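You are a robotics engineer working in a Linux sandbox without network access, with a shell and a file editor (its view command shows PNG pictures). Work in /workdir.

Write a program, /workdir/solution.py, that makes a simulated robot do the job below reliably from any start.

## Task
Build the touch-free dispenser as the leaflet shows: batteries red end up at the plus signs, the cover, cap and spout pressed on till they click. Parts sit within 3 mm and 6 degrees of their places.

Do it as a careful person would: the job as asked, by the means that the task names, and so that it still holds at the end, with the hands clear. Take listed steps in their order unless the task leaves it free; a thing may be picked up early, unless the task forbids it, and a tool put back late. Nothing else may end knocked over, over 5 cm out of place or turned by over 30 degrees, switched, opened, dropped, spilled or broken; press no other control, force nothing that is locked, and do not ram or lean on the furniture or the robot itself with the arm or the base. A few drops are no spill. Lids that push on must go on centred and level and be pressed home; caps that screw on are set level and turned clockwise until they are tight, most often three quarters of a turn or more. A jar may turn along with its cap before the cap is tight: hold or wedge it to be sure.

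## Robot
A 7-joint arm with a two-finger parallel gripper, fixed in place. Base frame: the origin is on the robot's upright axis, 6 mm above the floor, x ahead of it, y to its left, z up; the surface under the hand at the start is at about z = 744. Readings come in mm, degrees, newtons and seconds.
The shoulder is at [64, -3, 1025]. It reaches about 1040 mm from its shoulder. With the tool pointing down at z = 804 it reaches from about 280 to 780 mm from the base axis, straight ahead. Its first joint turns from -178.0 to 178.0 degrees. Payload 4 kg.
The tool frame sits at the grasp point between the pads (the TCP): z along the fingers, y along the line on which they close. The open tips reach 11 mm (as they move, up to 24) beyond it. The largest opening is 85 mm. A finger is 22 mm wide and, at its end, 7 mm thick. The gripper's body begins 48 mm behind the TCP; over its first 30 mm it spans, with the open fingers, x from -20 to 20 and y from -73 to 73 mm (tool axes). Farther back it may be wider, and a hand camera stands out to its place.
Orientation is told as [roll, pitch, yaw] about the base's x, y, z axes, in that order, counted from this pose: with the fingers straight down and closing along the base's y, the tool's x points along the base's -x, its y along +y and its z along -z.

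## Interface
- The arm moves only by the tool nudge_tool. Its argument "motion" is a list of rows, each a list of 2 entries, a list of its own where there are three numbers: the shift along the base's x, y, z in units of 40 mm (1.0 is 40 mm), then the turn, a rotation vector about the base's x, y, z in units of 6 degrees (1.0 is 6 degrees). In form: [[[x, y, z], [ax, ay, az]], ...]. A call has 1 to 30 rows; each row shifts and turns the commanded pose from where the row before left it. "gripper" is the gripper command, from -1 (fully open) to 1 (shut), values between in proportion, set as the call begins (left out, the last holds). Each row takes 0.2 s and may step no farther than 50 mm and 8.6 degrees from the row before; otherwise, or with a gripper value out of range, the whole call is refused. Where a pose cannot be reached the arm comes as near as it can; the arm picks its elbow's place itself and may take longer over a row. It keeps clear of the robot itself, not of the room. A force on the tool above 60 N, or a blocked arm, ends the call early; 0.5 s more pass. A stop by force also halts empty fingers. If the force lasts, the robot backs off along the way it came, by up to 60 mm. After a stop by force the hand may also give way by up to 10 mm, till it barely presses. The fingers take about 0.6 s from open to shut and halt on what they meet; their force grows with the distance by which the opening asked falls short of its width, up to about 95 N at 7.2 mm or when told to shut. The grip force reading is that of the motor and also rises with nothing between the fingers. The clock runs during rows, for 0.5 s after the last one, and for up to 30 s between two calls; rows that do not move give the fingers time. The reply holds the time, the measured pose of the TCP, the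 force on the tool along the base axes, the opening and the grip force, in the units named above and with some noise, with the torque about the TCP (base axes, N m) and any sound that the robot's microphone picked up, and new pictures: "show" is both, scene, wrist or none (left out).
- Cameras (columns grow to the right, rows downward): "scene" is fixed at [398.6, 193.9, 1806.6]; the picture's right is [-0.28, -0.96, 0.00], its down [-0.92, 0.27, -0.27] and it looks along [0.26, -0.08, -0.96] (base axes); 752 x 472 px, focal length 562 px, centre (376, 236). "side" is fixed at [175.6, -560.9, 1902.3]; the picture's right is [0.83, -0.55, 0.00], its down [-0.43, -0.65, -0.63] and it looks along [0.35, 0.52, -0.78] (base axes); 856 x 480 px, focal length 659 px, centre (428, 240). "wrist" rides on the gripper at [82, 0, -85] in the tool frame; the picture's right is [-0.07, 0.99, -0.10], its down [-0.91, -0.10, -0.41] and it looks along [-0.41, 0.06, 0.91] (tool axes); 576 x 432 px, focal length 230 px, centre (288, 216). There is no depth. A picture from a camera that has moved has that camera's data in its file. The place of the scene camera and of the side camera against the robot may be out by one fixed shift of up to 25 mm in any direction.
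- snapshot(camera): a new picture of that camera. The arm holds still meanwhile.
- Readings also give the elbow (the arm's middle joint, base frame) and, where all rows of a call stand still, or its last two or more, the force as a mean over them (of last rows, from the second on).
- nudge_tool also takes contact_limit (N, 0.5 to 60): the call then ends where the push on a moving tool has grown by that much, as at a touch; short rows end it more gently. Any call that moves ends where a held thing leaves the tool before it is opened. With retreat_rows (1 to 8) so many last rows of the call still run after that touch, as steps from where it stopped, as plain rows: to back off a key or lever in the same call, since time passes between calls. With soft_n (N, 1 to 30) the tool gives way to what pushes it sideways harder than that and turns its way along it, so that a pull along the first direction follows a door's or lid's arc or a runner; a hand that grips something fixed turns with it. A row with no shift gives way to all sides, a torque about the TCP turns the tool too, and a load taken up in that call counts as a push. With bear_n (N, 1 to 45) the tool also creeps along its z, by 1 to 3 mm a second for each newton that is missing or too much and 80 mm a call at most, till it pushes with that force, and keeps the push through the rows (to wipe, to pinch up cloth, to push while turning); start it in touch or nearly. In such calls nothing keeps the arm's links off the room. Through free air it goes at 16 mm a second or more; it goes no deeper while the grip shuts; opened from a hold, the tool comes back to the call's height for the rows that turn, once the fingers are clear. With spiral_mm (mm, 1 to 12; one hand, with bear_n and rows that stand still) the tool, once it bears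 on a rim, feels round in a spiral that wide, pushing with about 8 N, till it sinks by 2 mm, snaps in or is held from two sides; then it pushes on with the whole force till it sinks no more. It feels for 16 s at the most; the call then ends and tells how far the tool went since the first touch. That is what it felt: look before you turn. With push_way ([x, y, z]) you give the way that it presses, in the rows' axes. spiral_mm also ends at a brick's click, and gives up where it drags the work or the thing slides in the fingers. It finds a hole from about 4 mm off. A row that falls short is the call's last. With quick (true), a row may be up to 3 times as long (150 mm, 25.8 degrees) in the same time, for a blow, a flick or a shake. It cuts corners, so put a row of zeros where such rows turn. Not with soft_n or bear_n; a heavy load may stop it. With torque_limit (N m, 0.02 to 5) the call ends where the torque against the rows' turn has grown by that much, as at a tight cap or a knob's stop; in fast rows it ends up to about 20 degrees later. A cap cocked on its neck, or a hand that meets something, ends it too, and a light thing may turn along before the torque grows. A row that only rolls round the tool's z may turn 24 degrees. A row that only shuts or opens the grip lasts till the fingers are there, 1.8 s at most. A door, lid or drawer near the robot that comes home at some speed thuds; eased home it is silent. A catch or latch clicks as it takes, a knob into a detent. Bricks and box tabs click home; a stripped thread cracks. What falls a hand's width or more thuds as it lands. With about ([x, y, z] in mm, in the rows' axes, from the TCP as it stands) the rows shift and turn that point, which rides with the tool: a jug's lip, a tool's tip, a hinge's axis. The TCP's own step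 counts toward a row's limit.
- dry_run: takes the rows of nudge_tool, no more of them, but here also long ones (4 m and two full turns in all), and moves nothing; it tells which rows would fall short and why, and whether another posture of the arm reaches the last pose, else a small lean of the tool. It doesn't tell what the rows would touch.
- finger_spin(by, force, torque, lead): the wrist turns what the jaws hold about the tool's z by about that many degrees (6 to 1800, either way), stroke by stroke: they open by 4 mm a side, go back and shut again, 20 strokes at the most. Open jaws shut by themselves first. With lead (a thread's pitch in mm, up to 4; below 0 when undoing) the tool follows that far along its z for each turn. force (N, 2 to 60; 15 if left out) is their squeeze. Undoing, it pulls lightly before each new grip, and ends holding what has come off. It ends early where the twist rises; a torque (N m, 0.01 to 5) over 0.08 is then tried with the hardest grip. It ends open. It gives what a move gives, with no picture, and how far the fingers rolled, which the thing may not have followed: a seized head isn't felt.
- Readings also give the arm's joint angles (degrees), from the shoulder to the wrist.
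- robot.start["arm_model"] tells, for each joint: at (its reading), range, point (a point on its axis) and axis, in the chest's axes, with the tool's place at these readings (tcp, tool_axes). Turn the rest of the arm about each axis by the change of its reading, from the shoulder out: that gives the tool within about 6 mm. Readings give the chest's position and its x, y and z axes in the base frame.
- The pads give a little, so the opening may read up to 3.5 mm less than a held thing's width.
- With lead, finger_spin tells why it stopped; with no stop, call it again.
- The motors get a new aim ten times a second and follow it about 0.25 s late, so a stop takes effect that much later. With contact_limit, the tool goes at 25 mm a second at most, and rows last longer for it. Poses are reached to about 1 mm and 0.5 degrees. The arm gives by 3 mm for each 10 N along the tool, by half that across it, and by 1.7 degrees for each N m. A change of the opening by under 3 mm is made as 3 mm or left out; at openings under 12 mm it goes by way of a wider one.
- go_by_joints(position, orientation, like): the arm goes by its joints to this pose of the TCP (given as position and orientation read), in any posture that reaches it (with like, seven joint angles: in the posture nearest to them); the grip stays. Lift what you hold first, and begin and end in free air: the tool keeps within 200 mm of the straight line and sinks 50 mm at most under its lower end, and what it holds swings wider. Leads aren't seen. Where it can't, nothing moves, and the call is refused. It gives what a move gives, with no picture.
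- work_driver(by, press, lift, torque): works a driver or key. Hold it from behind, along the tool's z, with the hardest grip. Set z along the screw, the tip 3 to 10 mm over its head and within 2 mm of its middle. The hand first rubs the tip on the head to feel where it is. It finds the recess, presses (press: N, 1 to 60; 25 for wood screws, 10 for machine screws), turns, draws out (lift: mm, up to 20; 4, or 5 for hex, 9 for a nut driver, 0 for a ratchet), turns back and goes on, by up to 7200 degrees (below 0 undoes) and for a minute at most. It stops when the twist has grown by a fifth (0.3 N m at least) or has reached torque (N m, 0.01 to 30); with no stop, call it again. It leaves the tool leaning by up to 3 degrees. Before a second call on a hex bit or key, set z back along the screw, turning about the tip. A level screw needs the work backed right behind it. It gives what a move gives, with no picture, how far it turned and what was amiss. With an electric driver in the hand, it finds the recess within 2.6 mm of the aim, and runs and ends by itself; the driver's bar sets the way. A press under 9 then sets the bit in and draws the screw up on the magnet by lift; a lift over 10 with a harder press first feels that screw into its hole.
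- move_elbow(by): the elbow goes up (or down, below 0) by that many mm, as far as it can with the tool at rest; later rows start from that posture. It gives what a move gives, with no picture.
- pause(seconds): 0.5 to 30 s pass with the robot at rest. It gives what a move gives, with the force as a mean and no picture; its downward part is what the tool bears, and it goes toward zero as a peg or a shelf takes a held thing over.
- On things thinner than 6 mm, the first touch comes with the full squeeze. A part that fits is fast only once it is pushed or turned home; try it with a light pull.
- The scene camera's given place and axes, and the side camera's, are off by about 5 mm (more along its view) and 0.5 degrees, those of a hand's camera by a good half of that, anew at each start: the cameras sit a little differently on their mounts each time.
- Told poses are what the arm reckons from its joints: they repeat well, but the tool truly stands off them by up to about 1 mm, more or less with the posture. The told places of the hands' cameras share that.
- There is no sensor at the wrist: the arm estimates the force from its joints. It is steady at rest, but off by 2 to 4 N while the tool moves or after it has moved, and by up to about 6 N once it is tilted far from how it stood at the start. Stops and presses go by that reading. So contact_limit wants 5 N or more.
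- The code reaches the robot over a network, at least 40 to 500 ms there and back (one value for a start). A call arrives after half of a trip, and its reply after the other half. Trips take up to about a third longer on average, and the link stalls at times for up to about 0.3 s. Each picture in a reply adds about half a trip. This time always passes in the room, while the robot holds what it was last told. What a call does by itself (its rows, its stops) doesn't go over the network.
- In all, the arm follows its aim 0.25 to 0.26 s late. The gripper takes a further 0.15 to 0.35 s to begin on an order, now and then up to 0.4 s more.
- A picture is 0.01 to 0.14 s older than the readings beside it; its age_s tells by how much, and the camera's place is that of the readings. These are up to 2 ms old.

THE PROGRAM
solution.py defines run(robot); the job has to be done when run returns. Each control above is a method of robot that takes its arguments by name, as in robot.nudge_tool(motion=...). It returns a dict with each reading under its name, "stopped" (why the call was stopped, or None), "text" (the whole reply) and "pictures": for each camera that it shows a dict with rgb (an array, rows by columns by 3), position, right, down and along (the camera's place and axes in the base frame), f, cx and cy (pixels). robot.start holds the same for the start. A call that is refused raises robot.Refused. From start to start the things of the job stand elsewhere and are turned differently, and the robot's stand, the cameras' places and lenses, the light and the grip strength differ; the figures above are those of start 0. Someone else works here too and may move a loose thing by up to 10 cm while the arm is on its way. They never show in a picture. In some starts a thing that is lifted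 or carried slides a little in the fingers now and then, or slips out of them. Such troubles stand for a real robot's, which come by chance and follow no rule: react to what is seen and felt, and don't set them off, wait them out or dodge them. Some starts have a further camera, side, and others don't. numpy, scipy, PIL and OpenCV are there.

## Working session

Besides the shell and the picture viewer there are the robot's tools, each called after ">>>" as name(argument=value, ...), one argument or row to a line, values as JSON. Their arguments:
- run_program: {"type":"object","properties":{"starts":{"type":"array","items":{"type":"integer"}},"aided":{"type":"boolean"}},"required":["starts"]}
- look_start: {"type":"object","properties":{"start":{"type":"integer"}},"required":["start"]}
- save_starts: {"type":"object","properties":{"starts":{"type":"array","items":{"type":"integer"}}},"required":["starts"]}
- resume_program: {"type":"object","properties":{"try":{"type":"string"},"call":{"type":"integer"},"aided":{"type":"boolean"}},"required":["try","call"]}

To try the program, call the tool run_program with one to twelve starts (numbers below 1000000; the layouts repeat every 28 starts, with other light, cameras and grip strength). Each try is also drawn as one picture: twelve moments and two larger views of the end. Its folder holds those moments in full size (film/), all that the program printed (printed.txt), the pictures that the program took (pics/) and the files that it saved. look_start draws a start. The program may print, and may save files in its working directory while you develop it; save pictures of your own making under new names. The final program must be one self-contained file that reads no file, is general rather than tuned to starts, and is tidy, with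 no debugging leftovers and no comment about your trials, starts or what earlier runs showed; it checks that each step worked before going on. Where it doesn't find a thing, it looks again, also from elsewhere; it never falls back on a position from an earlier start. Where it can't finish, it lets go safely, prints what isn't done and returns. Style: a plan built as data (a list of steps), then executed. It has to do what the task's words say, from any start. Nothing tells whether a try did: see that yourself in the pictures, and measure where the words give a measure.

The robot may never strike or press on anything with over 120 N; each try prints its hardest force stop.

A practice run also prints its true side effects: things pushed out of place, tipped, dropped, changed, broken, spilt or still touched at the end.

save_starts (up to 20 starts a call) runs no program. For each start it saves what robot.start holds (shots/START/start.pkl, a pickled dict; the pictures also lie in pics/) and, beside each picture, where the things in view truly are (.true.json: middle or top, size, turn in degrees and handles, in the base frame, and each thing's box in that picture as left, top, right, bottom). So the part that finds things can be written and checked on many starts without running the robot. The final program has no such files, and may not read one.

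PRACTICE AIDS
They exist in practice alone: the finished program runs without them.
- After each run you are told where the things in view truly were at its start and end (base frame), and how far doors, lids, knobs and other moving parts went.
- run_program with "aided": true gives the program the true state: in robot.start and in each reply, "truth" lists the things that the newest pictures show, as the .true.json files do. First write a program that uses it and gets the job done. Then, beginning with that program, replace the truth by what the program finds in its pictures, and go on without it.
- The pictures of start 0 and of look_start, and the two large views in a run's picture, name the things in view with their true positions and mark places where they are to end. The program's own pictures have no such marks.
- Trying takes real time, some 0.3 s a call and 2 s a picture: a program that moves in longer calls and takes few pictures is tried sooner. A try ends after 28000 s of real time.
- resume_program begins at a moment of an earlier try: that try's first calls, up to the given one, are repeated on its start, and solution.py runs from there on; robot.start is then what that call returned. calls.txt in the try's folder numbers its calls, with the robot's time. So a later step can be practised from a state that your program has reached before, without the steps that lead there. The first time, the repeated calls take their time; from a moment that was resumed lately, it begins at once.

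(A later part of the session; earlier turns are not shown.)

View /workdir/v/kv.png

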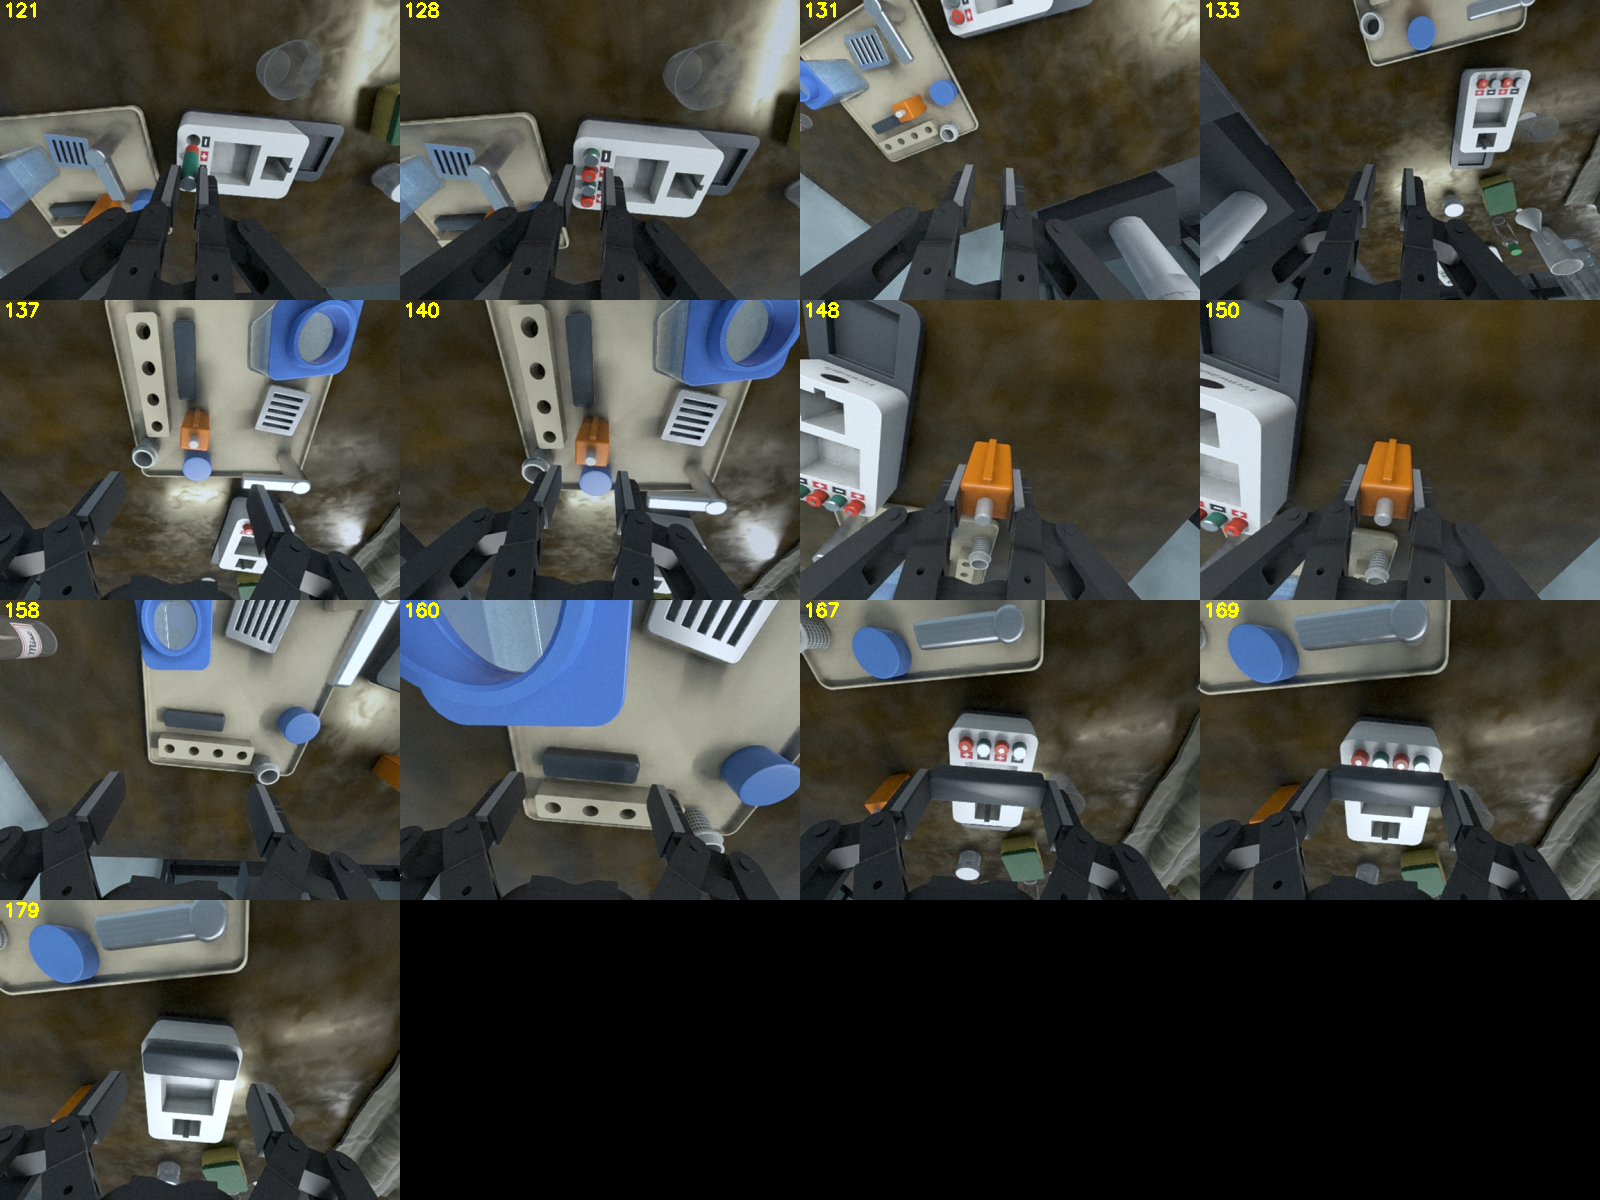

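View /workdir/runs/048_start195/film.png

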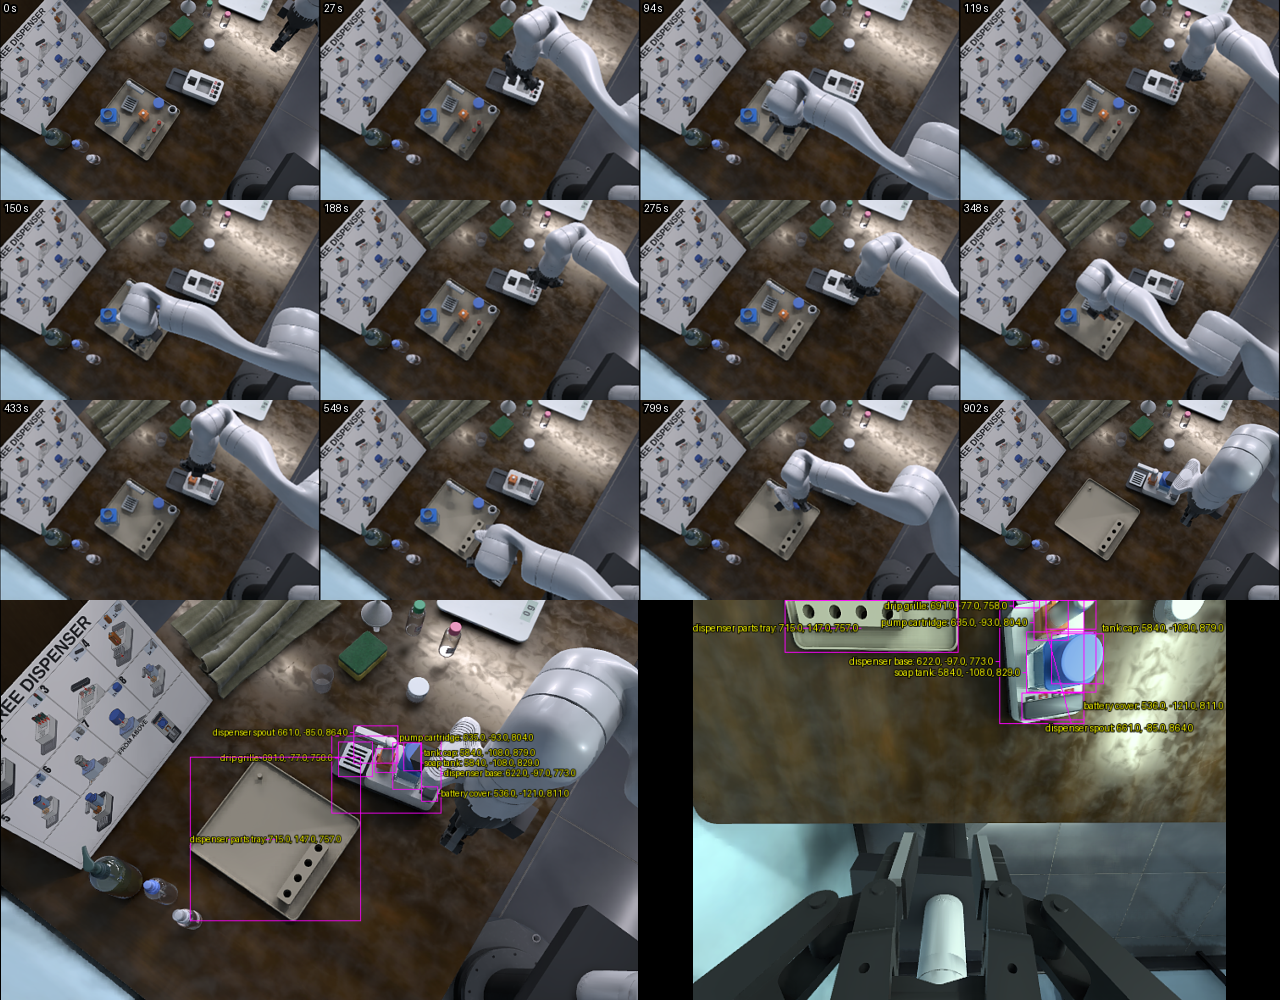

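View /workdir/runs/048_start202/film.png

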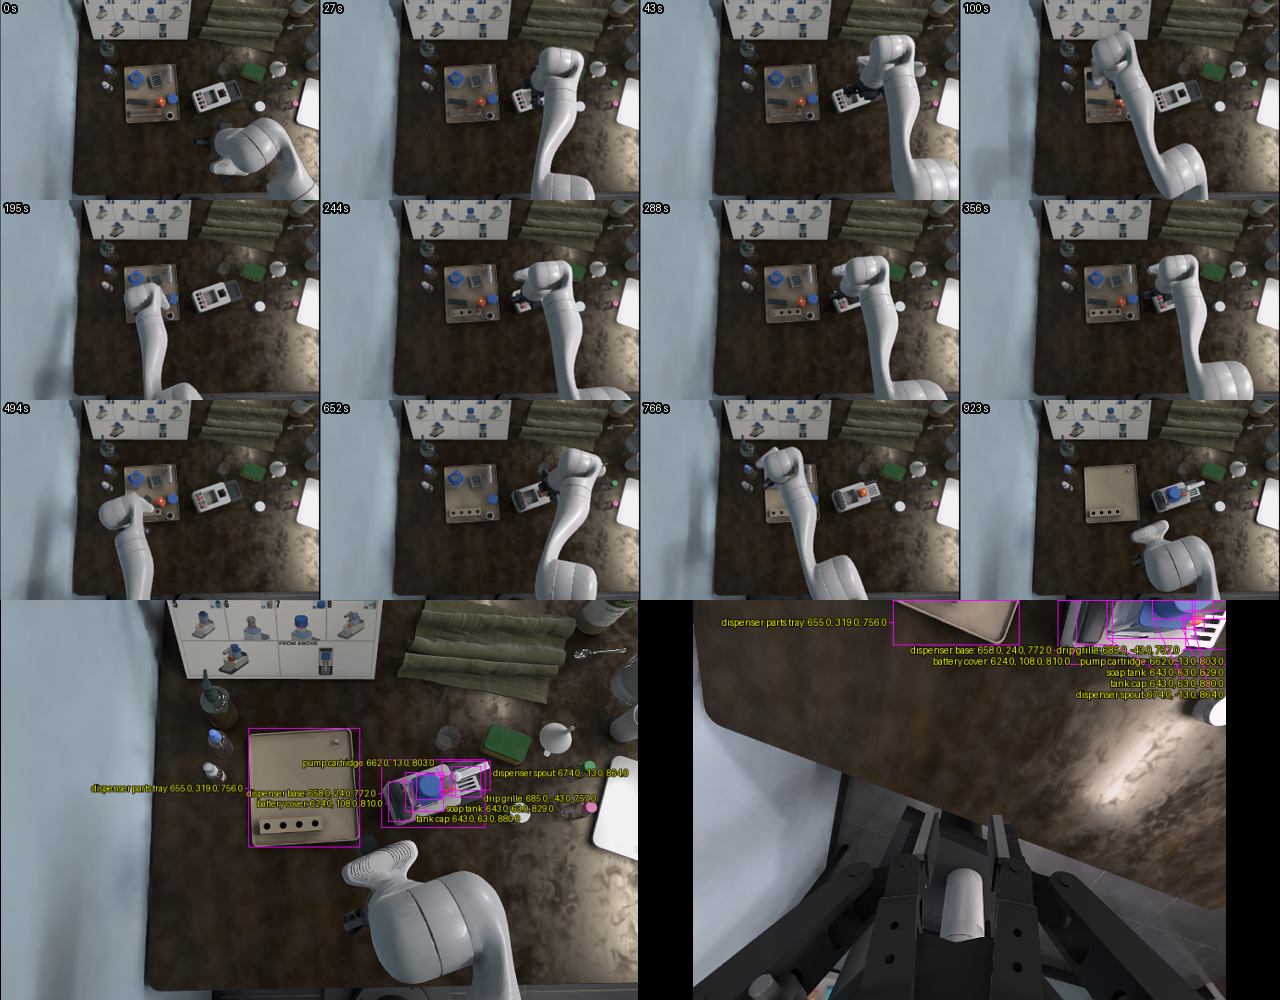

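```bash
cd /workdir && cmp solution.py runs/048_start204/solution.py && echo "solution.py is the file that ran" && grep -c -E "#dev|note\(|keep\(|open\(|truth" solution.py; grep -n "^import\|^from" solution.py
```

```text
solution.py is the file that ran
0
7:import functools
8:import itertools
9:from collections import namedtuple
10:from dataclasses import dataclass
12:import cv2
13:import numpy as np
14:from scipy.spatial.transform import Rotation
```

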